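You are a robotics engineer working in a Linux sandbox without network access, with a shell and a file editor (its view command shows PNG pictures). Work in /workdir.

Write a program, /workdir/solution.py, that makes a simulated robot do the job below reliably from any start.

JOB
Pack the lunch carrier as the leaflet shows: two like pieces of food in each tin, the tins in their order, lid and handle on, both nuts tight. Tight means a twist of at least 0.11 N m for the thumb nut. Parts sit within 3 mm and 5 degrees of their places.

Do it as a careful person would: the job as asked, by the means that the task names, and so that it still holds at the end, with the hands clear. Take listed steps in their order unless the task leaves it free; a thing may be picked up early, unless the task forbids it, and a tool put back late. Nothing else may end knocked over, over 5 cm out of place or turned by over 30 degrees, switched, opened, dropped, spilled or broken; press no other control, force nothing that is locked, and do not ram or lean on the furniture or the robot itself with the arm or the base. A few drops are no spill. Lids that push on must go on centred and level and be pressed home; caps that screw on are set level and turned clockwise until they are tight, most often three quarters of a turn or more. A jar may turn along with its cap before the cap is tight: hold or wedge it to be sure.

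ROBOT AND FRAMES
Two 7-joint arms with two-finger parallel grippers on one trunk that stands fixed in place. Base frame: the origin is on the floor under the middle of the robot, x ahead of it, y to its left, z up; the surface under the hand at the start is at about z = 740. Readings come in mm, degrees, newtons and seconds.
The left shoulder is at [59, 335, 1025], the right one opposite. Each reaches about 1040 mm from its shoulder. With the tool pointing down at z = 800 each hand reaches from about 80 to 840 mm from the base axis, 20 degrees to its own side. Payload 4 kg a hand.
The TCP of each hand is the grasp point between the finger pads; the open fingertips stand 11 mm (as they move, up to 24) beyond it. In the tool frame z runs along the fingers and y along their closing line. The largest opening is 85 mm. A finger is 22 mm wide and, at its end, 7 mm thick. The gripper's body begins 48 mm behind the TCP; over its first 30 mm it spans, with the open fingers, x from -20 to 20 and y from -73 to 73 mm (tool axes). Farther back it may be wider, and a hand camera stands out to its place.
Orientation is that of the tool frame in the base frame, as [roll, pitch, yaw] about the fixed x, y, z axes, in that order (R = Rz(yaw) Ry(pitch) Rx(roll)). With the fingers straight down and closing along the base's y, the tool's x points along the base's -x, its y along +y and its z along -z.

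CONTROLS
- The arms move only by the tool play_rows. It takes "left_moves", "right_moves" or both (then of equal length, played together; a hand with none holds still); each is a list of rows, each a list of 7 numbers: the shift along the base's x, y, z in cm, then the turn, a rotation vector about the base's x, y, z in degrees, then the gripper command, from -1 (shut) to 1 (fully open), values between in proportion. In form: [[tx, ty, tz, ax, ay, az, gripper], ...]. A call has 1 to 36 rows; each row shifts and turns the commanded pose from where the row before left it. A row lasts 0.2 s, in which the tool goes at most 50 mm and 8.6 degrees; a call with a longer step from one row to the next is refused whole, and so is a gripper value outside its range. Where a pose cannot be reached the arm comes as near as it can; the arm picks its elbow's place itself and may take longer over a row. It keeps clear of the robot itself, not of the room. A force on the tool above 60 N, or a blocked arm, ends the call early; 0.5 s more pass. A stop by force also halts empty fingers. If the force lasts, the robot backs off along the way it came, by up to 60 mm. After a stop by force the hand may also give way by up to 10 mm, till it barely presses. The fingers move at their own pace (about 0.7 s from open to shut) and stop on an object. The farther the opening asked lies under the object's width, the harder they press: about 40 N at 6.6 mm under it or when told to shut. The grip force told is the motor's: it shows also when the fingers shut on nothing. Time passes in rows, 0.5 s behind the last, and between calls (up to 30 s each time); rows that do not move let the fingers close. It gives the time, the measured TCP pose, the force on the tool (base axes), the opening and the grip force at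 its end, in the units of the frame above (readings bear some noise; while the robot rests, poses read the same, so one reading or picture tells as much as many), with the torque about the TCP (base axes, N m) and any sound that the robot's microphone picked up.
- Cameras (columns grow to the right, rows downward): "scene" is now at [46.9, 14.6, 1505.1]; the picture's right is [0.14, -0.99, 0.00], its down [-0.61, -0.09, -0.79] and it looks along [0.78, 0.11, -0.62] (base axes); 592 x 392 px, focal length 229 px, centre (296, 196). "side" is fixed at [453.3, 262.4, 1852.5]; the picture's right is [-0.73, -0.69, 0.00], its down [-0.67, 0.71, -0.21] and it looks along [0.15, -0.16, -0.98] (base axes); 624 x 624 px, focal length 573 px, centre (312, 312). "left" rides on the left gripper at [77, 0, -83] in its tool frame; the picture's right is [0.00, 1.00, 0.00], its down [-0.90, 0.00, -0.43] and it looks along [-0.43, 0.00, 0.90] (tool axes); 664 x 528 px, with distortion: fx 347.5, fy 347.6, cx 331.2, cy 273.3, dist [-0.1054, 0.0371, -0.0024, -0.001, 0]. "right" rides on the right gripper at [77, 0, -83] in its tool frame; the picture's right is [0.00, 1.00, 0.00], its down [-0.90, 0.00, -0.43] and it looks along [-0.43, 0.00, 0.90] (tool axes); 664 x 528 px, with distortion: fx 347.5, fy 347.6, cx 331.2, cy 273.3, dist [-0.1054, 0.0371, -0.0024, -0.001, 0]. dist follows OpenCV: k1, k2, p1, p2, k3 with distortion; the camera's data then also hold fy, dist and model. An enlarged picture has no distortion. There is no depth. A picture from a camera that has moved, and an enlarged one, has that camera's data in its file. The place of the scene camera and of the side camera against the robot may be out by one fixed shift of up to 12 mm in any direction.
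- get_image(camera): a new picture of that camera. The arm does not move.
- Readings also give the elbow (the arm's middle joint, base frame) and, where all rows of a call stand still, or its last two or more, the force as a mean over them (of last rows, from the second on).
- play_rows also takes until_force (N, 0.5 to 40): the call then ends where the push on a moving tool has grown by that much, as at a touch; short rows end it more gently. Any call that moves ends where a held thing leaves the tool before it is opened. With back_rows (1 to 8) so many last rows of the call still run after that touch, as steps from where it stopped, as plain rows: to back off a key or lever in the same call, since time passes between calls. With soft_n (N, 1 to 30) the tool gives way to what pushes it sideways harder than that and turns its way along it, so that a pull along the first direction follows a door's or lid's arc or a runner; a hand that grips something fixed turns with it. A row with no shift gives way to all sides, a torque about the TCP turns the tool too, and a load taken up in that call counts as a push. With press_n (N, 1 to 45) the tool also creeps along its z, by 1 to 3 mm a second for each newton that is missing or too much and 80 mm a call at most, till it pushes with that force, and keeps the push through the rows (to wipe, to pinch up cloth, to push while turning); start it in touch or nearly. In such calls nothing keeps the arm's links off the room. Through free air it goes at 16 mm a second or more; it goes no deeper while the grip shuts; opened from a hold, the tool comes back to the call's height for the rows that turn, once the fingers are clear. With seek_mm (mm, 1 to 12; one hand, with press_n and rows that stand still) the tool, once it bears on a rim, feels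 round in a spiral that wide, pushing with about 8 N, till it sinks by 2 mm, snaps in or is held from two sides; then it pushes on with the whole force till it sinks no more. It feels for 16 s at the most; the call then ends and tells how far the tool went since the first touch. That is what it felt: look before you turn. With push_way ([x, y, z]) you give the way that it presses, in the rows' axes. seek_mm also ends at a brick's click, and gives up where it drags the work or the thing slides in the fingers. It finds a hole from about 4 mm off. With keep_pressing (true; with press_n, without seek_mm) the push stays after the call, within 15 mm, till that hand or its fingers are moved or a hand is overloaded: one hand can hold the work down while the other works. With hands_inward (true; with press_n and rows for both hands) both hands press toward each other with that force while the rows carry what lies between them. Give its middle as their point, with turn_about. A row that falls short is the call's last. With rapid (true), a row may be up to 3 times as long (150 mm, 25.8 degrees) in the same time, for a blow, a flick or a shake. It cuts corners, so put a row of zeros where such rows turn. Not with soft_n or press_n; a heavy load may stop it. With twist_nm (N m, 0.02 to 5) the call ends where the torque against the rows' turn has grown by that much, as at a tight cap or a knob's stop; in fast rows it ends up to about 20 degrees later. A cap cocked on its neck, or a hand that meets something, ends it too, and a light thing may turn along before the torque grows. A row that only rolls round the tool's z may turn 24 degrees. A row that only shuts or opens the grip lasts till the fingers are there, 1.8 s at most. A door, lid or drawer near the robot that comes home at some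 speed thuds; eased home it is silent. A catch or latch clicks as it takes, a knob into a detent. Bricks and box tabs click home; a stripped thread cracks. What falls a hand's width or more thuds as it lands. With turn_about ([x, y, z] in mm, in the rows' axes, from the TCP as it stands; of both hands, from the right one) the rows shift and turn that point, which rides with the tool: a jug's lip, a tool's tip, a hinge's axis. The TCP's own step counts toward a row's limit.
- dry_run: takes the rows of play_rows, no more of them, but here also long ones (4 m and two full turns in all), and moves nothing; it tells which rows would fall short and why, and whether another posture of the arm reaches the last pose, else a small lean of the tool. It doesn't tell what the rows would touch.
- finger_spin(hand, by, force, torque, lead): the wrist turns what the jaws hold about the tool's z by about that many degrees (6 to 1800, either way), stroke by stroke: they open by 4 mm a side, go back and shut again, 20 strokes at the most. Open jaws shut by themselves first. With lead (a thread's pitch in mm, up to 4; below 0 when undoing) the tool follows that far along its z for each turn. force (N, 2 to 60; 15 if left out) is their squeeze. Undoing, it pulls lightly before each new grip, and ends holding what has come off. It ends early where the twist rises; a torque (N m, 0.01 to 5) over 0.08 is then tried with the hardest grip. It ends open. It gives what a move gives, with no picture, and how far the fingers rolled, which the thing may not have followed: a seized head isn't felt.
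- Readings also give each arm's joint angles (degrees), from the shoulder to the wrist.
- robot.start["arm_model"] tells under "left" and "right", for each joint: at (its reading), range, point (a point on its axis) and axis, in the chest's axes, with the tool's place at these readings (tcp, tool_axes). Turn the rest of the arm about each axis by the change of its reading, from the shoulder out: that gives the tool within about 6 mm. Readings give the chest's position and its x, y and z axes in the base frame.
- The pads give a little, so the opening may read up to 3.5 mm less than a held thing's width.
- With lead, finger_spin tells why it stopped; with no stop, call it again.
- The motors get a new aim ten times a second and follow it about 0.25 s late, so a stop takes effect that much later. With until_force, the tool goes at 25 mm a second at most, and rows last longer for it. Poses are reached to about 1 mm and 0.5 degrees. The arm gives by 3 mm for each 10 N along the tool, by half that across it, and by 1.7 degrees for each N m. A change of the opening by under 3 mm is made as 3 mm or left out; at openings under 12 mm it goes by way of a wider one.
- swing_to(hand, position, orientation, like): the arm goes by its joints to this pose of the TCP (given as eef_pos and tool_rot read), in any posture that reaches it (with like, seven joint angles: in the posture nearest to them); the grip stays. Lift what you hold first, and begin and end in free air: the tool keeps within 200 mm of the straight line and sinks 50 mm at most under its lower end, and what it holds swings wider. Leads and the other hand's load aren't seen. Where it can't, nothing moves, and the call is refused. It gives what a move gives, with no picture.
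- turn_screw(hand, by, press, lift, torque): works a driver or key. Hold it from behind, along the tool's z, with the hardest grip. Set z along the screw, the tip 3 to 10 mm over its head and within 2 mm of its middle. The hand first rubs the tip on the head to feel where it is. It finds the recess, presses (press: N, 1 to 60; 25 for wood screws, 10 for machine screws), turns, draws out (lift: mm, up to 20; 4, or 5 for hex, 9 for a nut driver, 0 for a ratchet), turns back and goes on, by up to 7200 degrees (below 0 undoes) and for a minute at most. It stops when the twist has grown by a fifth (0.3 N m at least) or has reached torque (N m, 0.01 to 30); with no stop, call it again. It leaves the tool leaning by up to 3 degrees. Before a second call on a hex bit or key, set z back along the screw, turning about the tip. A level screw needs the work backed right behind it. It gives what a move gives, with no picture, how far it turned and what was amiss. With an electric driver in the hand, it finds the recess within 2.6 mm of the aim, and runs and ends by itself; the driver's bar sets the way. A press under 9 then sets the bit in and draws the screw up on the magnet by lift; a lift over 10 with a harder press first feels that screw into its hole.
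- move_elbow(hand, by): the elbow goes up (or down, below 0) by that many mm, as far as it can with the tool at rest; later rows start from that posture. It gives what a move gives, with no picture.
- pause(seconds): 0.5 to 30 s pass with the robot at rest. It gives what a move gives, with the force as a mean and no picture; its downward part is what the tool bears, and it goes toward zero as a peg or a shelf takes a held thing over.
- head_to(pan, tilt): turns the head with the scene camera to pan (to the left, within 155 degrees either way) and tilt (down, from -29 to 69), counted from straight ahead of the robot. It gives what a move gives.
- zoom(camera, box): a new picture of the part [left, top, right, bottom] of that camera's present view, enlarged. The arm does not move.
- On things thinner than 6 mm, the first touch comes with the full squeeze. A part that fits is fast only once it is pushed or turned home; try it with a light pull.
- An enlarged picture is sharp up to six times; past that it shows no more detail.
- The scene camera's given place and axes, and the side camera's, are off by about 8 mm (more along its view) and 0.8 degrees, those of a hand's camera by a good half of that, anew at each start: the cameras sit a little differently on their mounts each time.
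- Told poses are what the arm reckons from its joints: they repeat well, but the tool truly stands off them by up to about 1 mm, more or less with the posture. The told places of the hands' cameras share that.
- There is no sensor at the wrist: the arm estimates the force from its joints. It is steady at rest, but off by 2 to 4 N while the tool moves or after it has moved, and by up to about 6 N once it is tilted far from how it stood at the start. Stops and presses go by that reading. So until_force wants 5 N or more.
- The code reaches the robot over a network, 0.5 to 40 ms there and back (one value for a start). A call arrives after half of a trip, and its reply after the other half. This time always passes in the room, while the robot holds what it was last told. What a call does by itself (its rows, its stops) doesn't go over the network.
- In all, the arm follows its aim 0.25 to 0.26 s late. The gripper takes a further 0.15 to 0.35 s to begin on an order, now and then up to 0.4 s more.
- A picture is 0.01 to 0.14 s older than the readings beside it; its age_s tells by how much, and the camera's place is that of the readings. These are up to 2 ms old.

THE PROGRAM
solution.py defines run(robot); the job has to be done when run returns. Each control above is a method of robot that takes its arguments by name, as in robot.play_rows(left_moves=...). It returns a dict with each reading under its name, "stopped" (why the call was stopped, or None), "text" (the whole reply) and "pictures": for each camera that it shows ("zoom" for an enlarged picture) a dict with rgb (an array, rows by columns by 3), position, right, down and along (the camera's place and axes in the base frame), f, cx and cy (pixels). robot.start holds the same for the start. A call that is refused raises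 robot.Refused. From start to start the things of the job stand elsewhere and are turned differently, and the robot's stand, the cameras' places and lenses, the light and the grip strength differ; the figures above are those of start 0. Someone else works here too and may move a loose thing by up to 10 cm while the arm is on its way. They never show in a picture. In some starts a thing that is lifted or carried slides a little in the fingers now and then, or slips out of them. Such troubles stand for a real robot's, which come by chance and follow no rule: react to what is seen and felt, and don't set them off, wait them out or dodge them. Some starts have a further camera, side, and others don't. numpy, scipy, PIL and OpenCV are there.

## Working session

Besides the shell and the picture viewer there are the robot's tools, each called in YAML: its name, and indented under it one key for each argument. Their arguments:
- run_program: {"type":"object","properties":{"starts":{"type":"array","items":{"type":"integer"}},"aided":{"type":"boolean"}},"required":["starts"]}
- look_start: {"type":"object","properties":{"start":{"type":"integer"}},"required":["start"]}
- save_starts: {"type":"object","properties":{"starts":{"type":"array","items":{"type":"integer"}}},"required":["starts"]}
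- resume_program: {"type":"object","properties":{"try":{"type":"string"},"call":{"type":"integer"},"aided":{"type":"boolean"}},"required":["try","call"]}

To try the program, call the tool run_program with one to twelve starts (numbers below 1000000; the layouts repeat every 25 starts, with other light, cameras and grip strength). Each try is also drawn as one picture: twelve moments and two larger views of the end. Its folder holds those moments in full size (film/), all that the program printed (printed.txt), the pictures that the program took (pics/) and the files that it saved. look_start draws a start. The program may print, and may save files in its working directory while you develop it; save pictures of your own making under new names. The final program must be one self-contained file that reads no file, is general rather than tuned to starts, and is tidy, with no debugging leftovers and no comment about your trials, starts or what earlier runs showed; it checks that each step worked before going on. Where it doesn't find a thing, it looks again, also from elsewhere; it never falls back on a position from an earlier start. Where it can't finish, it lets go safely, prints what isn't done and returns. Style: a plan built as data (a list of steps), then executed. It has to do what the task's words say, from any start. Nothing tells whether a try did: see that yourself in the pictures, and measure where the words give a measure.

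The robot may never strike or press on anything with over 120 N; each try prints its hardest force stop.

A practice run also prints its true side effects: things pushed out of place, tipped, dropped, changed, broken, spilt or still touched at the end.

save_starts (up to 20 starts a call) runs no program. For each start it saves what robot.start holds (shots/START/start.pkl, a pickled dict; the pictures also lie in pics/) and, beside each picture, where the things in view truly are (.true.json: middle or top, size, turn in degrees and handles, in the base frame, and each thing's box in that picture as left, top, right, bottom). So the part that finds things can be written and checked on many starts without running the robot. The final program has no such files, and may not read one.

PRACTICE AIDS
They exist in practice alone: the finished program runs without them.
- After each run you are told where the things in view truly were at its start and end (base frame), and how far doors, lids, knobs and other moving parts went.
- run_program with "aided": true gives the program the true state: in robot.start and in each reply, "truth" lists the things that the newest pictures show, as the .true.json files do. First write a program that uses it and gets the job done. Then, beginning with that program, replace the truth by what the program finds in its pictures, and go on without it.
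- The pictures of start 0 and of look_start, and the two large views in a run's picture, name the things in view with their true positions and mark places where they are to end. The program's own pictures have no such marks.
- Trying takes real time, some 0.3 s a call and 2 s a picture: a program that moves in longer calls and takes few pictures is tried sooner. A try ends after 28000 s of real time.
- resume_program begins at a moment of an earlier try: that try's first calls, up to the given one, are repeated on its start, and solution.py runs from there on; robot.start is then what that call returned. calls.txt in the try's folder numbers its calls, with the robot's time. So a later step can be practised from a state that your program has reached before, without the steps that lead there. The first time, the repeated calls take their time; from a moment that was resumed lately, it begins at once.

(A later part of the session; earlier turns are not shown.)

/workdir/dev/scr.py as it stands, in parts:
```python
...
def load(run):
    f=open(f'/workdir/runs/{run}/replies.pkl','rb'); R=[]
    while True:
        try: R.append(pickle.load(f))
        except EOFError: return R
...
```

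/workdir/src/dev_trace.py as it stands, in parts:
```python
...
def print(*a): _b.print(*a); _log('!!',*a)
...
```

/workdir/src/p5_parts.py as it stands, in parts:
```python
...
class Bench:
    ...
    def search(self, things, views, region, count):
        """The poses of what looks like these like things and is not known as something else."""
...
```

```bash
cd /workdir; python3 dev/t12.py 032_start61 1900 2>&1 | head -50 | cut -c1-160; echo; python3 dev/t12.py 032_start56 1950 2>&1 | head -40 | cut -c1-160
```

```text
781 [2034, 1977] [875.0, 875.0] 66.0 [-0.5 -3.5]  c24.4 T81/23.1
787 [2034, 2058] [875.0, 875.0] 66.0 [-0.5 -3.5]  c24.4 T80/24.1
794 [2035, 2137] [875.0, 875.0] 66.0 [-0.5 -3.5]  c24.8 T80/24.8
809 [2109, 2138] [875.0, 875.0] 66.0 [ 0. -3.]  c23.1 T80/23.1
824 [2109, 2198] [875.0, 875.0] 66.0 [ 0. -3.]  c24.8 T47/23.1! T30/23.1!
842 [2173, 2198] [875.0, 875.0] 66.0 [ 0. -3.]  c24.4 T34/24.1! T6/23.8! T17/23.8!
861 [2173, 2199] [875.0, 875.0] 66.0 [ 0. -3.]  c24.8 T3/24.8! T32/23.8! T7/24.4! T10/24.8!
878 [2186, 2199] [875.0, 875.0] 65.0 [ 0. -3.]  c24.1 T13/23.1! T66/24.8
895 [2186, 2199] [875.0, 875.0] 65.0 [ 0. -3.]  c24.4 T45/24.4! T9/24.8! T26/23.1
911 [2187, 2199] [875.0, 875.0] 65.0 [ 0. -3.]  c24.8 T27/24.1! T53/24.8
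929 [2187, 2200] [875.0, 875.0] 65.0 [ 0. -3.]  c24.4 T32/23.1! T6/24.1! T3/24.1!
947 [2187, 2200] [875.0, 875.0] 65.0 [ 0. -3.]  c24.8 T21/23.1! T2/23.1! T57/24.8
964 [2187, 2200] [875.0, 875.0] 65.0 [ 0. -3.]  c24.4 T52/24.8! T7/24.8! T20/23.1
980 [2188, 2201] [875.0, 875.0] 64.0 [ 0. -3.]  c24.8 T26/23.8! T54/24.4
997 [2188, 2201] [875.0, 875.0] 64.0 [ 0. -3.]  c24.4 T5/24.8! T10/24.8! T19/23.1!
1015 [2188, 2201] [875.0, 875.0] 64.0 [ 0. -3.]  c24.8 T23/23.1! T1/23.1! T6/24.1!
1030 [2189, 2201] [875.0, 875.0] 64.0 [ 0.5 -3.5]  c24.4 T79/23.1
1048 [2189, 2201] [875.0, 875.0] 64.0 [ 0.5 -3.5]  c24.8 T8/24.8! T17/23.8! T4/24.1!
1063 [2189, 2202] [875.0, 875.0] 64.0 [-0.5 -2.5]  c24.4 T43/24.4! T37/23.1
1080 [2190, 2202] [875.0, 875.0] 63.0 [-0.5 -3. ]  c24.8 T27/23.8! T7/24.4! T46/24.4!
1097 [2190, 2202] [875.0, 875.0] 63.0 [ 0. -3.]  c24.4 T3/24.8! T32/23.8! T2/23.8! T43/23.1
1113 [2190, 2202] [875.0, 875.0] 63.0 [-0.5 -3. ]  c24.8 T24/23.1! T56/24.4
1127 [2190, 2203] [875.0, 875.0] 63.0 [ 0. -3.]  c24.4 T80/23.1
1143 [2190, 2203] [875.0, 875.0] 63.0 [ 0. -3.]  c24.8 T79/24.4
1157 [2190, 2203] [875.0, 875.0] 63.0 [ 0.5 -3. ]  c24.4 T80/23.1!
1175 [2190, 2203] [875.0, 875.0] 63.0 [ 0.5 -3. ]  c24.8 T25/23.1! T5/24.1! T1/24.1!
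1191 [2191, 2203] [875.0, 875.0] 63.0 [ 0.5 -3. ]  c24.4 T39/24.1! T41/23.1
1209 [2191, 2203] [875.0, 875.0] 63.0 [ 0.5 -3. ]  c24.8 T33/24.4! T4/24.8! T3/24.8!
1224 [2191, 2203] [875.0, 875.0] 63.0 [ 0.5 -3. ]  c24.4 T3/24.8! T77/23.1
1241 [2192, 2204] [875.0, 875.0] 62.0 [ 0. -3.]  c24.8 T25/23.1! T55/24.4
1256 [2192, 2204] [875.0, 875.0] 62.0 [-0.5 -3.5]  c24.4 T2/24.8! T78/23.1
1271 [2192, 2204] [875.0, 875.0] 62.0 [-0.5 -3. ]  c24.8 T79/24.4
1285 [2192, 2205] [875.0, 875.0] 62.0 [-0.5 -3. ]  c24.4 T79/23.1
1301 [2193, 2205] [875.0, 875.0] 62.0 [-0.5 -3. ]  c24.8 T80/24.4
1315 [2193, 2205] [875.0, 875.0] 61.0 [-1. -3.]  c24.4 T80/23.1
1330 [2193, 2205] [875.0, 875.0] 61.0 [-1. -3.]  c24.8 T80/24.4
1344 [2193, 2205] [875.0, 875.0] 61.0 [-1. -3.]  c24.4 T80/23.1
1362 [2193, 2205] [875.0, 875.0] 61.0 [-1. -3.]  c24.8 T26/23.1! T15/24.8! T39/24.4
1376 [2194, 2206] [875.0, 875.0] 61.0 [-1. -2.]  c24.4 T80/23.1
1393 [2194, 2206] [875.0, 875.0] 61.0 [-1. -2.]  c24.8 T30/24.1! T2/24.1! T48/24.4
1409 [2194, 2206] [875.0, 875.0] 61.0 [-1. -2.]  c24.4 T40/24.1! T40/23.1
1427 [2194, 2206] [875.0, 875.0] 61.0 [-1. -3.]  c24.8 T30/23.8! T1/24.1! T49/24.4
1442 [2194, 2206] [875.0, 875.0] 61.0 [-1. -3.]  c24.4 T81/23.1
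1458 [2195, 2206] [875.0, 875.0] 61.0 [-1. -3.]  c24.8 T12/24.4! T67/24.4
1472 [2195, 2206] [875.0, 875.0] 61.0 [-1. -3.]  c24.4 T80/23.1
1490 [2195, 2206] [875.0, 875.0] 61.0 [-1. -3.]  c24.8 T26/23.1! T3/23.8! T47/24.1!
1504 [2195, 2207] [875.0, 875.0] 61.0 [-1. -3.]  c24.4 T80/23.1
1519 [2195, 2207] [875.0, 875.0] 61.0 [-1. -3.]  c24.8 T80/24.4
1534 [2195, 2207] [875.0, 875.0] 61.0 [-1. -2.]  c24.4 T37/23.8! T42/23.1
1550 [2195, 2207] [875.0, 875.0] 61.0 [-0.5 -2. ]  c24.8 T30/23.8! T50/24.4

738 [1985, 1975] [875.0, 875.0] 76.0 [ 0.  -0.5]  c24.3 T21/23.1! T38/23.1! T22/23.1
745 [1986, 2056] [875.0, 875.0] 76.0 [ 0.  -0.5]  c24.3 T80/24.3
760 [2064, 2056] [875.0, 875.0] 76.0 [ 0.  -0.5]  c24.9 T80/24.9
775 [2064, 2136] [875.0, 875.0] 76.0 [ 0.  -0.5]  c24.9 T80/24.9
791 [2139, 2136] [875.0, 875.0] 76.0 [ 0.  -0.5]  c23.1 T80/23.1
807 [2139, 2196] [875.0, 875.0] 76.0 [ 0.  -0.5]  c24.9 T69/23.1! T7/23.1!
822 [2183, 2196] [875.0, 875.0] 76.0 [ 0.  -0.5]  c24.3 T79/23.1!
838 [2184, 2196] [875.0, 875.0] 75.0 [ 0.  -0.5]  c24.9 T7/24.9! T72/23.7
857 [2191, 2196] [875.0, 875.0] 75.0 [ 0.  -0.5]  c24.3 T2/24.3! T36/23.1! T2/23.1! T1/23.1!
872 [2191, 2197] [875.0, 875.0] 75.0 [ 0.  -0.5]  c24.9 T34/23.7! T46/23.7
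887 [2191, 2197] [875.0, 875.0] 75.0 [ 0.  -0.5]  c23.7 T80/24.0
901 [2191, 2197] [875.0, 875.0] 75.0 [ 0.  -0.5]  c24.9 T79/23.7!
920 [2191, 2197] [875.0, 875.0] 75.0 [ 0.  -0.5]  c23.7 T3/24.0! T2/24.3! T2/24.3!
936 [2191, 2198] [875.0, 875.0] 75.0 [ 0.  -0.5]  c24.9 T41/24.3! T0/24.3! T36/23.1!
953 [2192, 2198] [875.0, 875.0] 75.0 [ 0.  -0.5]  c23.7 T2/24.0! T2/24.0! T77/24.0
970 [2192, 2198] [875.0, 875.0] 75.0 [ 0.  -0.5]  c24.9 T38/24.0! T1/24.0! T2/24.0!
986 [2192, 2198] [875.0, 875.0] 75.0 [ 0.  -0.5]  c23.7 T1/23.7! T79/24.0
1003 [2192, 2198] [875.0, 875.0] 75.0 [ 0.5 -0.5]  c24.3 T41/24.3! T3/24.3! T36/23.1!
1018 [2193, 2198] [875.0, 875.0] 75.0 [ 0.5 -0.5]  c23.7 T80/24.0
1035 [2193, 2198] [875.0, 875.0] 75.0 [ 0.5 -0.5]  c24.3 T33/23.1! T0/23.1! T0/23.1!
1052 [2193, 2198] [875.0, 875.0] 75.0 [ 0.5 -0.5]  c23.7 T52/24.3! T27/24.0
1067 [2193, 2199] [875.0, 875.0] 74.0 [ 0.5 -0.5]  c24.3 T3/24.9! T76/23.1
1082 [2194, 2199] [875.0, 875.0] 74.0 [0.5 0. ]  c23.7 T80/24.0
1099 [2194, 2199] [875.0, 875.0] 74.0 [ 0.5 -0.5]  c24.3 T43/24.3! T1/24.3! T2/24.9!
1115 [2194, 2199] [875.0, 875.0] 74.0 [0.5 0. ]  c23.7 T80/24.0
1130 [2194, 2200] [875.0, 875.0] 74.0 [0.5 0. ]  c24.3 T53/24.9! T27/23.1!
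1146 [2195, 2200] [875.0, 875.0] 74.0 [ 0.5 -0.5]  c23.7 T80/24.0
1163 [2195, 2200] [875.0, 875.0] 74.0 [ 0.5 -0.5]  c24.3 T34/23.1! T1/23.1! T0/23.1!
1182 [2195, 2200] [875.0, 875.0] 74.0 [0.5 0. ]  c23.1 T0/23.1! T7/24.3! T1/24.3!
1199 [2195, 2200] [875.0, 875.0] 74.0 [ 0.5 -0.5]  c24.3 T34/23.1! T1/23.1! T9/24.3!
```

```bash
cd /workdir; ls runs | cut -d_ -f1 | uniq -c | tr '\n' ' '; echo; grep -l -i "crack" runs/*/log.txt runs/*/calls.txt 2>/dev/null | head; for r in $(ls runs); do n=$(grep -E "g 2[2-5]\.[0-9] (3[3-9]|4[0-9])\.[0-9].*twist" runs/$r/log.txt 2>/dev/null | wc -l); [ "$n" -gt 0 ] && echo -n "$r:$n "; done; echo; grep -l finger_spin runs/*/calls.txt | tr '\n' ' '; sed -n '/#858 /,/#862 /p' runs/032_start61/log.txt | cut -c1-330
```

```text
      1 003       1 004       1 005       1 006       3 007       5 008       1 009       1 010       1 011       1 012       1 013       1 014       1 015       1 016       1 017       1 018       1 019      10 020       4 021       4 022      10 023       6 024       8 025       3 026       8 027       6 028      10 029       6 030       8 031      12 032 

runs/016_start0/calls.txt   #858 l 1106.3 n8 [591.7   1.9 902.3] [-179.9    0.1   53.8] [ 1.3  0.3 -0.8] Tz -0.02 g 24.8 17.2 j7 -54.6 {'twist_nm': 0.2} ['stopped in row 3 (left hand): the torque grew by the amount asked; the commanded pose is now the measured one']
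  #859 l 1107.7 n2 [591.7   1.9 902.3] [-179.9    0.1   53.8] [ 1.1  0.4 -0.9] Tz 0.03 g 33.3 0.0 j7 -54.6  
  #860 l 1108.8 n3 [592.3   2.  902.7] [180.   -0.1  25.7] [ 2.8  0.4 -1.6] Tz 0.05 g 33.3 0.1 j7 -32.1  
     gauge nut_sh v1 q0.75 [592.3   2.6 875.3] y64.1 t0.0 d[0.3 0.  0.4][ 0.  0. -0.] | err [0.3 0.6 0.3] yaw -76.9 ttilt 0
     gauge shape v1 q0.70 [623.3  72.4 739.5] y66.0 t0.0 d[-0.2  0.3 -0.5][ 0.  -0.  -0.1] | err [ 0.3  1.4 -0.5] yaw -0.0 ttilt 0
  #862 l 1110.9 n6 [591.7   2.4 902.2] [180.    0.  106.3] [ 0.8  0.6 -1.7] Tz 0.08 g 33.3 0.0 j7 -108.5  
```

```bash
cd /workdir; cat > dev/t35.py <<'EOF'
"""torque at which strokes balk and grip force, per run"""
import sys,re,numpy as np,glob
sys.path.insert(0,'dev')
from scr import load,wrap
for d in sys.argv[1:]:
    R=load(d); F=[];G=[];E=[]
    for n,name,k,o in R:
        if name=='play_rows' and k.get('twist_nm'):
            F.append(o['left_finger_force'])
            if o['stopped']:
                m=re.search(r'grew by ([0-9.]+)',o['stopped'])
                if m: G.append(float(m[1]))
                E.append(o['left_torque'][2])
    if F: print(d,'force',np.percentile(F,[5,50,95]).round(1),'n balks',len(G),'grew',np.round(G[-12:],2),'Tz',np.round(E[-8:],2))
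EOF
python3 dev/t35.py $(ls runs | grep ^032) | cut -c1-230
```

```text
032_start50 force [17.4 18.1 19.2] n balks 0 grew [] Tz [0.26 0.17 0.01 0.23 0.15 0.09 0.24 0.13]
032_start51 force [17.5 19.3 20.2] n balks 0 grew [] Tz [0.05 0.07 0.04 0.09 0.09 0.08 0.04 0.03]
032_start52 force [17.  22.6 26.6] n balks 0 grew [] Tz [ 0.13  0.04 -0.13  0.03 -0.02 -0.15 -0.14 -0.04]
032_start53 force [16.3 18.2 19.2] n balks 0 grew [] Tz [ 0.31  0.22  0.13 -0.12 -0.17  0.13 -0.06 -0.02]
032_start54 force [15.1 16.7 18.1] n balks 0 grew [] Tz [-0.14 -0.2  -0.1  -0.08  0.05 -0.03 -0.02 -0.1 ]
032_start55 force [15.4 17.3 19.9] n balks 0 grew [] Tz [ 0.12  0.02  0.11  0.1   0.03  0.12 -0.04  0.07]
032_start56 force [16.6 19.4 21.2] n balks 0 grew [] Tz [-0.02  0.05  0.13 -0.03  0.   -0.04  0.    0.03]
032_start57 force [17.1 18.1 18.8] n balks 0 grew [] Tz [ 0.08  0.03  0.06  0.01 -0.01  0.01  0.1   0.04]
032_start58 force [17.3 18.2 18.6] n balks 0 grew [] Tz [ 0.01 -0.07 -0.12 -0.23 -0.18  0.02 -0.17 -0.18]
032_start60 force [16.7 17.5 21.2] n balks 0 grew [] Tz [0.05 0.31 0.18 0.22 0.19 0.17 0.08 0.12]
032_start61 force [14.4 16.3 18.1] n balks 0 grew [] Tz [ 0.04 -0.05  0.03  0.11 -0.1  -0.06 -0.05 -0.15]
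```

```bash
cd /workdir; grep -n "finger_spin" runs/016_start0/calls.txt | head -12 | cut -c1-200; for r in 016 017 018 019; do echo == $r; tail -12 runs/${r}_start*/printed.txt | cut -c1-260; ls runs/${r}_start*/ | tr '\n' ' '; done; cat dev/t11.py | head -20
```

```text
132:132 199.9 s finger_spin
135:135 223.6 s finger_spin
138:138 235.5 s finger_spin
== 016
calls.txt film film.png log.txt n0.pkl n0.png n1.pkl n1.png n2.pkl n2.png n3.pkl n3.png n4.pkl n4.png n5.pkl n5.png pics printed.txt sn2.pkl sn2.png sn3.pkl sn3.png sn4.pkl sn4.png sn5.pkl sn5.png solution.py == 017
calls.txt film film.png log.txt m0.pkl m0.png m1.pkl m1.png m10.pkl m10.png m11.pkl m11.png m2.pkl m2.png m3.pkl m3.png m4.pkl m4.png m5.pkl m5.png m6.pkl m6.png m7.pkl m7.png m8.pkl m8.png m9.pkl m9.png n0.pkl n0.png n1.pkl n1.png n2.pkl n2.png n3.pkl n3.png pics printed.txt sn5.pkl sn5.png solution.py == 018
calls.txt film film.png log.txt m.pkl m.png n0.pkl n0.png n1.pkl n1.png n10.pkl n10.png n11.pkl n11.png n12.pkl n12.png n13.pkl n13.png n14.pkl n14.png n15.pkl n15.png n16.pkl n16.png n17.pkl n17.png n18.pkl n18.png n19.pkl n19.png n2.pkl n2.png n20.pkl n20.png n21.pkl n21.png n22.pkl n22.png n23.pkl n23.png n24.pkl n24.png n25.pkl n25.png n26.pkl n26.png n27.pkl n27.png n28.pkl n28.png n29.pkl n29.png n3.pkl n3.png n30.pkl n30.png n31.pkl n31.png n32.pkl n32.png n33.pkl n33.png n4.pkl n4.png n5.pkl n5.png n6.pkl n6.png n7.pkl n7.png n8.pkl n8.png n9.pkl n9.png pics printed.txt sn5.pkl sn5.png solution.py == 019
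calls.txt film film.png log.txt n.pkl n.png pics printed.txt r.pkl r.png r2.pkl r2.png r3.pkl r3.png sn5.pkl sn5.png solution.py import sys,numpy as np
sys.path.insert(0,'dev')
from scr import load,wrap
R=load(sys.argv[1]); a,b=int(sys.argv[2]),int(sys.argv[3]); t=0; acts=''
for n,name,k,o in R:
    t=o.get('time_s',t)
    if not a<=n<=b: continue
    if name=='play_rows':
        m=k.get('left_moves') or k.get('right_moves'); sw=sum(r[5] for r in m)
        g=o['left_finger_gap']
        acts+=(f' T{g:.1f}'+('!' if o['stopped'] else '') if g<27 and abs(sw)>3 else ' c' if g<27 else ' o')
    if name=='get_image':
        T=o.get('truth') or []
        F=[t_ for t_ in T if any(w in t_['name'] for w in ('vine','kibbeh','biscuit'))]
        c=[t_ for t_ in T if 'frame' in t_['name']]
        if len(F)==6 and c:
            m=[np.mean([f['centre'][:2] for f in F if w in f['name']],0)-c[0]['centre'][:2] for w in ('vine','kibbeh','biscuit')]
            N=[(t_['yaw']) for t_ in T if 'nut' in t_['name']]
            print(n,round(t),c[0]['centre'][:2],c[0]['yaw'],*m,N,acts); acts=''
```

```bash
cd /workdir; for r in 016 017 018 019; do echo == $r; sed -n '/^def run/,$p' runs/${r}_start0/solution.py | grep -v "^ *#" | tail -32 | cut -c1-200; done 2>/dev/null | head -130; grep -n "spin" runs/016_start0/log.txt | cut -c1-400
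```

```text
== 016
def run(robot):
    b=B(robot,{'left':22/42.5-1,'right':45/42.5-1}); h='left'
    b.snap(h,'n0'); b.truth('thumb nut')
    p,R=b.pose(h)
    b.move(h,p,rz(-40)*R); b.snap(h,'n1'); b.truth('thumb nut')
    b.jaw(h,34); b.move(h,p,rz(40)*R); b.snap(h,'n2'); b.truth('thumb nut'); b.scene(p,200,'sn2')
    o=b.call('finger_spin',hand=h,by=80,force=15,lead=1); b.show('spin',h,o); b.snap(h,'n3'); b.truth('thumb nut'); b.scene(p,200,'sn3')
    o=b.call('finger_spin',hand=h,by=360,force=15,lead=1,torque=0.15); b.show('spin',h,o); b.snap(h,'n4'); b.truth('thumb nut','carrier frame'); b.scene(p,200,'sn4')
    o=b.call('finger_spin',hand=h,by=1800,force=15,lead=1,torque=0.15); b.show('spin',h,o); b.snap(h,'n5'); b.truth('thumb nut','carrier frame'); b.scene(p,200,'sn5')
== 017
def run(robot):
    b=B(robot,{'left':22/42.5-1,'right':45/42.5-1}); h='left'; b.quiet=True
    p,R=b.pose(h)
    def tz(o): return o['left_torque'][2]
    b.move(h,p,rz(-40)*R)
    for k in range(30):
        b.jaw(h,34); b.move(h,p,rz(40)*R,astep=16); o0=b.jaw(h,21)
        o=b.rows(h,[[0,0,0,0,0,-8,b.grip[h]]]*10,twist_nm=0.15)
        b.snap(h,'n%d'%k); t=max(b.T['thumb nut'],key=lambda t:t['centre'][2])
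        print(k,t['centre'],t['yaw'],t['foot_top_z'],'T',tz(o0),tz(o),'F',o['left_force'],o['left_finger_gap'],o['left_finger_force'],o['left_tool_rot'],o['time_s'],(o['stopped'] or '')[:90],o['text']
        p=p-[0,0,80/360]
        if o['stopped']:
            for j in range(12):
                o=b.rows(h,[[0,0,0,0,0,-3,b.grip[h]]]+[[0]*6+[b.grip[h]]]*2); b.snap(h,'m%d'%j); t=max(b.T['thumb nut'],key=lambda t:t['centre'][2])
                print('   ',t['yaw'],t['foot_top_z'],b.T['carrier frame'][0]['yaw'],b.T['carrier handle'][0]['yaw'],o['left_torque'],o['left_force'],o['left_tool_rot'],[l for l in o['text'].split('\n'
            break
    b.jaw(h,34); b.by(h,[0,0,60]); b.scene(p,200,'sn5')
== 018
def run(robot):
    b=B(robot,{'left':22/42.5-1,'right':45/42.5-1}); h='left'; b.quiet=True
    p,R=b.pose(h)
    def tz(o): return o['left_torque'][2]
    b.move(h,p,rz(-40)*R)
    for k in range(40):
        b.jaw(h,34); b.move(h,p,rz(40)*R,astep=8); o0=b.jaw(h,21)
        o=b.rows(h,[[0,0,0,0,0,-8,b.grip[h]]]*10,twist_nm=0.28)
        b.snap(h,'n%d'%k); t=max(b.T['thumb nut'],key=lambda t:t['centre'][2])
        print(k,t['centre'],t['yaw'],t['foot_top_z'],b.T['carrier frame'][0]['yaw'],'T',tz(o0),tz(o),'F',o['left_force'],o['left_finger_gap'],o['left_finger_force'],o['left_tool_rot'][2],o['time_s'],(
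        p=p-[0,0,80/360]
        if o['stopped']:
            b.jaw(h,34); b.move(h,p,rz(40)*R,astep=8); o0=b.jaw(h,21)
            for j in range(16):
                o=b.rows(h,[[0,0,0,0,0,-4,b.grip[h]]]+[[0]*6+[b.grip[h]]]*2); b.snap(h,'m'); t=max(b.T['thumb nut'],key=lambda t:t['centre'][2])
                print('   ',t['yaw'],t['foot_top_z'],b.T['carrier frame'][0]['yaw'],b.T['carrier handle'][0]['yaw'],o['left_torque'],o['left_force'],o['left_tool_rot'][2],o['left_finger_gap'],o['left_
            break
    b.jaw(h,34); b.by(h,[0,0,60]); b.scene(p,200,'sn5')
== 019
    pA,RA=b.pose(h); G=lambda g:g/42.5-1
    def tz(o): return o['left_torque'][2]
    def state(tag,o):
        b.snap(h,'n'); p=b.pose(h)[0]; t=min(b.T['thumb nut'],key=lambda t:np.linalg.norm(t['centre']-p)); f=b.T['carrier frame'][0]; hd=b.T['carrier handle'][0]
        print(tag,t['centre'],'rel',(t['yaw']-f['yaw'])%360,t['foot_top_z'],f['centre'][:2],f['yaw'],'hd',hd['tilt'],hd['foot_top_z'],'T',tz(o),o['left_force'],o['left_finger_gap'],o['left_finger_forc
    def strokes(p,R,n):
        b.move(h,p,rz(-40)*R)
        for k in range(n):
            Z=[0]*6
            rows=[Z+[G(33)]]+[[0,0,0,0,0,20,G(33)]]*4+[Z+[G(33)],Z+[G(21)]]+[[0,0,-.0055,0,0,-20,G(21)]]*4+[Z+[G(21)]]
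            o=b.rows(h,rows); b.grip[h]=G(21)
            if k%4==3 or k==n-1: state(k,o); b.jaw(h,33); b.move(h,p-[0,0,(k+1)*.22],rz(-40)*R)
    strokes(pA,RA,22); b.by(h,[0,0,80]); pA=pA-[0,0,5]
    N=np.array([619,68,748.]); R=ori(90,28,90)
    b.move(h,[620,0,990],R); b.jaw(h,40); b.move(h,N-R.apply([0,0,100])); b.move(h,N-R.apply([0,0,23]),step=10); b.jaw(h,21); b.by(h,[0,-20,20],still=2); b.snap(h,'r'); b.truth('thumb nut')
    N=np.array([540,20,748.]); b.move(h,N-R.apply([0,0,23])+[0,0,10]); b.by(h,[0,0,-10],step=3); b.jaw(h,45); b.by(h,[0,0,60]); b.snap(h,'r2'); b.truth('thumb nut')
    R=ori(130); b.move(h,N+[0,0,80],R); b.move(h,N+[0,0,19],step=15); b.jaw(h,21); b.move(h,N+[0,0,220]); pB=np.array([631,94,0.]); RB=ori(90)
    b.move(h,pB+[0,0,935],RB,still=2); b.snap(h,'r3'); t=max(b.T['thumb nut'],key=lambda t:t['centre'][2]); F,FY=b.at('carrier frame'); X=F+75*unit(FY); print(t['centre'],X)
    pB=(b.pose(h)[0]+X-t['centre'])*[1,1,0]; b.move(h,pB+[0,0,918],still=2); o=b.move(h,pB+[0,0,890],step=1.5,until_force=5); state('B on',o); pB=b.pose(h)[0]
    strokes(pB,RB,22); pB=pB-[0,0,5]
    def tighten(p,R,g):
        b.by(h,[0,0,60]); b.move(h,p+[0,0,60],rz(40)*R); 
        for k in range(12):
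            b.move(h,p,rz(40)*R,astep=8); b.jaw(h,g); ts=[]
            for j in range(8):
                o=b.rows(h,[[0,0,0,0,0,-5,b.grip[h]]]*2+[[0]*6+[b.grip[h]]]*2); ts.append(tz(o))
                if tz(o)>.12: state('    ',o)
                if len(ts)>2 and min(ts[-3:])>.15: break
            state(f'{k} {ts}',o); b.jaw(h,33)
            if len(ts)>2 and min(ts[-3:])>.15: break
    tighten(pB,RB,15); tighten(pA,RA,15); tighten(pB,RB,15)
    b.by(h,[0,0,80]); b.scene(pA,300,'sn5')
7:spin l -> [631.9, 243.0, 907.6] [179.9, -0.2, 50.1] F [-0.98, 0.82, -1.42] T [-0.23, -0.11, 0.04] gap 37.1 0.1 J [14.0, 42.8, 10.7, 69.3, -7.7, 68.4, -53.4] t 199.9  ['fingers rolled: 80.0', 'strokes: 2']
9:spin l -> [632.5, 243.4, 908.8] [179.8, 0.7, 9.4] F [0.82, 0.07, 0.09] T [-0.14, -0.01, -0.01] gap 36.3 0.1 J [8.7, 43.3, 0.8, 67.6, -1.0, 69.7, -17.1] t 223.6 the twist at the wrist rose to the torque asked for ['fingers rolled: 87.0', 'strokes: 4', 'stopped: the twist at the wrist rose to the torque asked for']
12:spin l -> [633.9, 242.5, 909.7] [179.8, 1.0, 6.1] F [-0.24, -0.45, -1.43] T [-0.06, 0.06, 0.06] gap 35.1 0.0 J [8.3, 43.7, 0.0, 66.8, -0.5, 70.4, -14.2] t 235.5 the twist at the wrist rose to the torque asked for ['fingers rolled: 2.0', 'strokes: 2', 'stopped: the twist at the wrist rose to the torque asked for']
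```

```bash
cd /workdir; grep -v "^l ->\|^r ->" runs/019_start0/log.txt | tail -40 | cut -c1-210; echo; tail -18 runs/018_start0/log.txt | cut -c1-200
```

```text
[631.0, 94.0, 916.0] [664.87 108.92 740.  ]
B on [665.0, 108.0, 893.0] rel 9.0 [885.0, 901.0] [648.0, 182.0] -77.0 hd 0 [871.0, 933.0] T 0.05 [0.8, 0.2, -0.7] 23.0 18.8 -89.9 334.3 stopped in row 8 (left hand): the force  
3 [665.0, 109.0, 888.0] rel 15.0 [880.0, 896.0] [648.0, 182.0] -77.0 hd 0 [871.0, 933.0] T -0.02 [-3.4, 1.1, 1.2] 23.0 19.8 -130.3 355.2  
7 [665.0, 109.0, 887.0] rel 60.0 [879.0, 895.0] [649.0, 182.0] -77.0 hd 0 [871.0, 933.0] T 0.0 [2.0, 0.9, 2.2] 23.0 18.4 -130.0 375.7  
11 [665.0, 108.0, 886.0] rel 105.0 [878.0, 894.0] [649.0, 182.0] -77.0 hd 0 [871.0, 933.0] T -0.04 [-0.3, -1.2, 1.5] 23.0 17.2 -130.0 396.1  
15 [665.0, 108.0, 885.0] rel 150.0 [877.0, 893.0] [648.0, 182.0] -78.0 hd 0 [871.0, 933.0] T -0.08 [0.0, -3.4, 0.8] 23.0 18.6 -130.1 416.8  
19 [665.0, 108.0, 884.0] rel 168.0 [876.0, 892.0] [648.0, 181.0] -78.0 hd 0 [871.0, 933.0] T 0.0 [0.9, -2.6, 0.1] 25.0 18.5 -130.2 437.4  
21 [664.0, 108.0, 884.0] rel 15.0 [876.0, 892.0] [648.0, 181.0] -78.0 hd 0 [871.0, 933.0] T -0.02 [-0.2, -2.6, 0.0] 23.0 18.8 -130.4 448.4  
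0 [0.06, -0.01, 0.05, 0.01, 0.01, 0.0, -0.06, -0.03] [664.0, 108.0, 884.0] rel 286.0 [876.0, 892.0] [648.0, 181.0] -78.0 hd 0 [871.0, 933.0] T -0.03 [2.9, -0.8, 1.9] 23.0 38.8 -129.8 467.6  
1 [-0.07, -0.05, 0.02, 0.03, 0.02, -0.05, 0.06, 0.0] [664.0, 107.0, 884.0] rel 203.0 [875.0, 892.0] [648.0, 181.0] -78.0 hd 0 [871.0, 933.0] T 0.0 [2.3, -3.2, -1.6] 24.2 38.9 -130.3 484.4  
2 [-0.01, -0.1, -0.06, -0.01, 0.02, -0.03, -0.01, 0.02] [665.0, 108.0, 884.0] rel 121.0 [876.0, 892.0] [649.0, 181.0] -77.0 hd 0 [871.0, 933.0] T 0.02 [-0.9, -2.3, -1.2] 25.0 35.0 -130.0 500.6  
3 [-0.02, -0.05, -0.08, -0.08, -0.03, -0.05, 0.12, -0.08] [664.0, 107.0, 883.0] rel 42.0 [875.0, 891.0] [648.0, 180.0] -78.0 hd 0 [871.0, 933.0] T -0.08 [1.1, -1.6, -1.7] 25.0 35.9 -130.0 516.5  
4 [0.02, 0.01, -0.1, -0.1, 0.01, -0.07, 0.0, 0.02] [664.0, 107.0, 883.0] rel 331.0 [875.0, 891.0] [649.0, 181.0] -78.0 hd 0 [871.0, 934.0] T 0.02 [0.3, -2.9, -1.9] 23.0 38.5 -129.8 533.0  
     [665.0, 107.0, 883.0] rel 252.0 [875.0, 891.0] [649.0, 180.0] -78.0 hd 1 [870.0, 934.0] T 0.13 [1.1, -0.7, -2.1] 23.0 35.8 -119.9 548.0  
5 [0.05, 0.1, 0.02, -0.12, 0.0, 0.02, 0.13, 0.09] [664.0, 107.0, 883.0] rel 242.0 [875.0, 891.0] [648.0, 181.0] -78.0 hd 1 [870.0, 934.0] T 0.09 [-0.8, 0.9, -0.3] 23.0 36.4 -130.0 549.4  
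     [665.0, 107.0, 883.0] rel 237.0 [875.0, 891.0] [649.0, 181.0] -78.0 hd 1 [870.0, 934.0] T 0.15 [-2.7, -1.6, -0.8] 25.0 33.1 -59.8 556.3  
     [665.0, 107.0, 883.0] rel 236.0 [875.0, 891.0] [649.0, 181.0] -78.0 hd 1 [870.0, 934.0] T 0.17 [0.6, 0.0, -3.1] 23.0 35.9 -89.8 560.8  
     [663.0, 109.0, 883.0] rel 231.0 [875.0, 891.0] [651.0, 183.0] -81.0 hd 1 [870.0, 935.0] T 0.24 [-3.1, 1.8, -1.0] 23.0 36.3 -99.7 562.2  
     [662.0, 110.0, 883.0] rel 230.0 [874.0, 891.0] [659.0, 187.0] -90.0 hd 2 [870.0, 938.0] T 0.19 [-4.6, 3.9, -1.2] 23.8 36.6 -109.7 563.5  
6 [0.15, 0.1, -0.11, 0.17, 0.24, 0.19] [662.0, 110.0, 883.0] rel 229.0 [874.0, 891.0] [659.0, 187.0] -89.0 hd 2 [870.0, 938.0] T 0.19 [-4.6, 3.9, -1.2] 23.8 36.6 -109.7 563.5  
     [655.0, 262.0, 884.0] rel 298.0 [876.0, 892.0] [658.0, 187.0] -88.0 hd 1 [870.0, 934.0] T 0.14 [0.8, 7.9, 18.7] 16.0 2.1 120.8 576.9  
     [655.0, 262.0, 884.0] rel 298.0 [876.0, 892.0] [658.0, 187.0] -88.0 hd 1 [870.0, 934.0] T 0.23 [-1.6, 9.1, 19.1] 15.6 1.0 111.1 578.2  
     [655.0, 262.0, 884.0] rel 298.0 [876.0, 892.0] [658.0, 187.0] -88.0 hd 1 [870.0, 934.0] T 0.15 [-1.5, 10.0, 18.4] 15.2 0.6 100.9 579.6  
     [655.0, 262.0, 884.0] rel 298.0 [876.0, 892.0] [658.0, 187.0] -88.0 hd 1 [870.0, 934.0] T 0.19 [1.8, 8.2, 18.5] 15.6 1.7 90.8 581.0  
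     [655.0, 261.0, 884.0] rel 297.0 [876.0, 892.0] [658.0, 187.0] -88.0 hd 1 [870.0, 934.0] T 0.13 [4.8, 8.2, 16.6] 16.4 1.9 80.8 582.3  
     [654.0, 261.0, 884.0] rel 291.0 [876.0, 892.0] [657.0, 186.0] -88.0 hd 1 [870.0, 934.0] T 0.15 [6.5, 7.5, 13.2] 17.2 2.4 61.0 585.0  
     [657.0, 256.0, 886.0] rel 288.0 [878.0, 895.0] [656.0, 181.0] -93.0 hd 3 [871.0, 937.0] T 0.36 [7.7, 6.2, 15.0] 17.2 2.6 51.1 586.4  
0 [0.14, 0.23, 0.15, 0.19, 0.13, 0.05, 0.15, 0.36] [657.0, 256.0, 886.0] rel 288.0 [878.0, 895.0] [656.0, 181.0] -93.0 hd 3 [871.0, 937.0] T 0.36 [7.7, 6.2, 15.0] 17.2 2.6 51.1 586.4  
     [657.0, 259.0, 884.0] rel 243.0 [876.0, 892.0] [662.0, 184.0] -87.0 hd 1 [870.0, 934.0] T 0.16 [3.9, 3.7, 5.7] 15.6 0.8 80.1 599.5  
     [662.0, 253.0, 886.0] rel 242.0 [878.0, 895.0] [661.0, 178.0] -92.0 hd 2 [871.0, 937.0] T 0.36 [5.5, 2.6, 9.5] 15.6 2.2 70.3 600.8  
     [664.0, 247.0, 889.0] rel 243.0 [880.0, 898.0] [659.0, 172.0] -98.0 hd 4 [872.0, 940.0] T 0.37 [4.5, 3.9, 10.4] 16.0 2.4 60.3 602.2  
1 [0.06, 0.0, 0.0, 0.03, 0.16, 0.36, 0.37] [664.0, 247.0, 889.0] rel 243.0 [880.0, 898.0] [659.0, 172.0] -98.0 hd 4 [872.0, 940.0] T 0.37 [4.5, 3.9, 10.4] 16.0 2.4 60.3 602.2  
     [655.0, 99.0, 883.0] rel 224.0 [875.0, 891.0] [663.0, 174.0] -97.0 hd 1 [870.0, 934.0] T 0.14 [-2.4, -3.2, 9.8] 15.2 2.3 -59.8 615.8  
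     [655.0, 99.0, 883.0] rel 224.0 [875.0, 891.0] [664.0, 174.0] -97.0 hd 1 [870.0, 934.0] T 0.13 [-1.5, -5.3, 9.6] 14.8 1.5 -70.0 617.2  
     [655.0, 99.0, 883.0] rel 224.0 [875.0, 891.0] [664.0, 174.0] -97.0 hd 1 [870.0, 934.0] T 0.13 [-2.6, -3.9, 10.3] 14.8 0.9 -100.1 621.2  
0 [0.14, 0.13, 0.03, 0.06, 0.13, 0.06, 0.11, 0.1] [655.0, 99.0, 883.0] rel 224.0 [875.0, 891.0] [664.0, 174.0] -97.0 hd 1 [870.0, 934.0] T 0.1 [-2.9, -3.1, 9.6] 14.4 0.1 -130.1 625.2  
     [670.0, 94.0, 885.0] rel 176.0 [876.0, 893.0] [639.0, 162.0] -67.0 hd 2 [872.0, 935.0] T 0.28 [-3.1, -0.4, 2.1] 16.0 2.6 -79.5 636.1  
     [665.0, 96.0, 885.0] rel 173.0 [876.0, 894.0] [640.0, 168.0] -74.0 hd 4 [872.0, 939.0] T 0.45 [-5.7, 1.2, 4.5] 16.4 3.0 -89.0 637.5  
     [661.0, 99.0, 886.0] rel 172.0 [877.0, 895.0] [645.0, 174.0] -83.0 hd 6 [872.0, 941.0] T 0.49 [-8.2, 5.3, 5.5] 16.4 3.7 -98.8 638.8  
1 [-0.03, 0.06, 0.28, 0.45, 0.49] [661.0, 99.0, 886.0] rel 172.0 [877.0, 895.0] [645.0, 174.0] -83.0 hd 6 [872.0, 941.0] T 0.49 [-8.2, 5.3, 5.5] 16.4 3.7 -98.8 638.8  

32 [636.0, 248.0, 882.0] 22.0 [874.0, 890.0] -94.0 T 0.01 -0.02 F [-2.9, 2.6, -0.4] 24.2 15.9 50.0 465.9  0
33 [634.0, 253.0, 882.0] 24.0 [874.0, 890.0] -95.0 T 0.0 0.03 F [-1.2, -2.0, -0.6] 23.0 16.5 72.8 473.6 stopped in row 8 (left hand):  0
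    34.0 [874.0, 890.0] -90.0 98.0 [-0.38, -0.18, -0.14] [-4.1, 5.2, 5.6] 126.2 25.0 19.2 []
    31.0 [874.0, 890.0] -91.0 98.0 [-0.26, -0.08, -0.02] [-3.8, 4.7, 5.5] 122.4 25.0 18.6 []
    27.0 [874.0, 890.0] -91.0 97.0 [0.02, 0.03, -0.06] [-2.3, 4.5, 2.9] 118.5 25.0 18.4 []
    24.0 [874.0, 890.0] -91.0 96.0 [-0.01, 0.13, 0.02] [-0.7, 4.0, 3.0] 114.3 25.0 18.3 []
    24.0 [874.0, 890.0] -91.0 96.0 [0.27, -0.02, 0.05] [-1.2, 1.3, 3.4] 110.5 25.0 18.7 []
    24.0 [874.0, 890.0] -91.0 96.0 [-0.19, 0.18, 0.08] [0.8, 2.3, 3.6] 106.5 25.0 17.8 []
    24.0 [874.0, 890.0] -91.0 96.0 [-0.12, -0.04, 0.0] [-3.3, 1.4, 2.4] 102.2 24.6 17.2 []
    30.0 [874.0, 890.0] -91.0 96.0 [-0.28, 0.16, -0.02] [-2.1, 0.9, 3.0] 98.2 23.0 19.2 []
    26.0 [874.0, 890.0] -91.0 96.0 [-0.24, 0.04, 0.04] [-2.3, 0.9, 5.3] 94.2 23.0 18.7 []
    23.0 [874.0, 890.0] -92.0 95.0 [-0.03, 0.12, 0.16] [-2.5, -0.8, 3.6] 90.4 23.0 19.3 []
    23.0 [874.0, 890.0] -92.0 95.0 [-0.02, 0.11, 0.27] [-2.1, -0.4, 3.5] 86.8 23.8 20.5 []
    22.0 [874.0, 890.0] -93.0 94.0 [-0.19, -0.05, 0.24] [-1.9, -0.3, 2.4] 82.5 24.2 21.1 []
    21.0 [874.0, 890.0] -94.0 93.0 [-0.09, -0.09, 0.19] [-2.2, -1.6, 1.6] 78.6 24.6 22.4 []
    20.0 [874.0, 890.0] -95.0 92.0 [-0.22, 0.09, 0.16] [-0.3, 0.7, 1.7] 74.4 24.6 20.2 []
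    19.0 [874.0, 890.0] -96.0 91.0 [0.04, 0.17, 0.27] [-1.5, -2.5, 1.7] 70.2 25.0 21.5 []
    19.0 [874.0, 890.0] -97.0 91.0 [-0.28, 0.43, 0.29] [-0.7, -0.4, 1.2] 66.4 25.0 21.2 []
```

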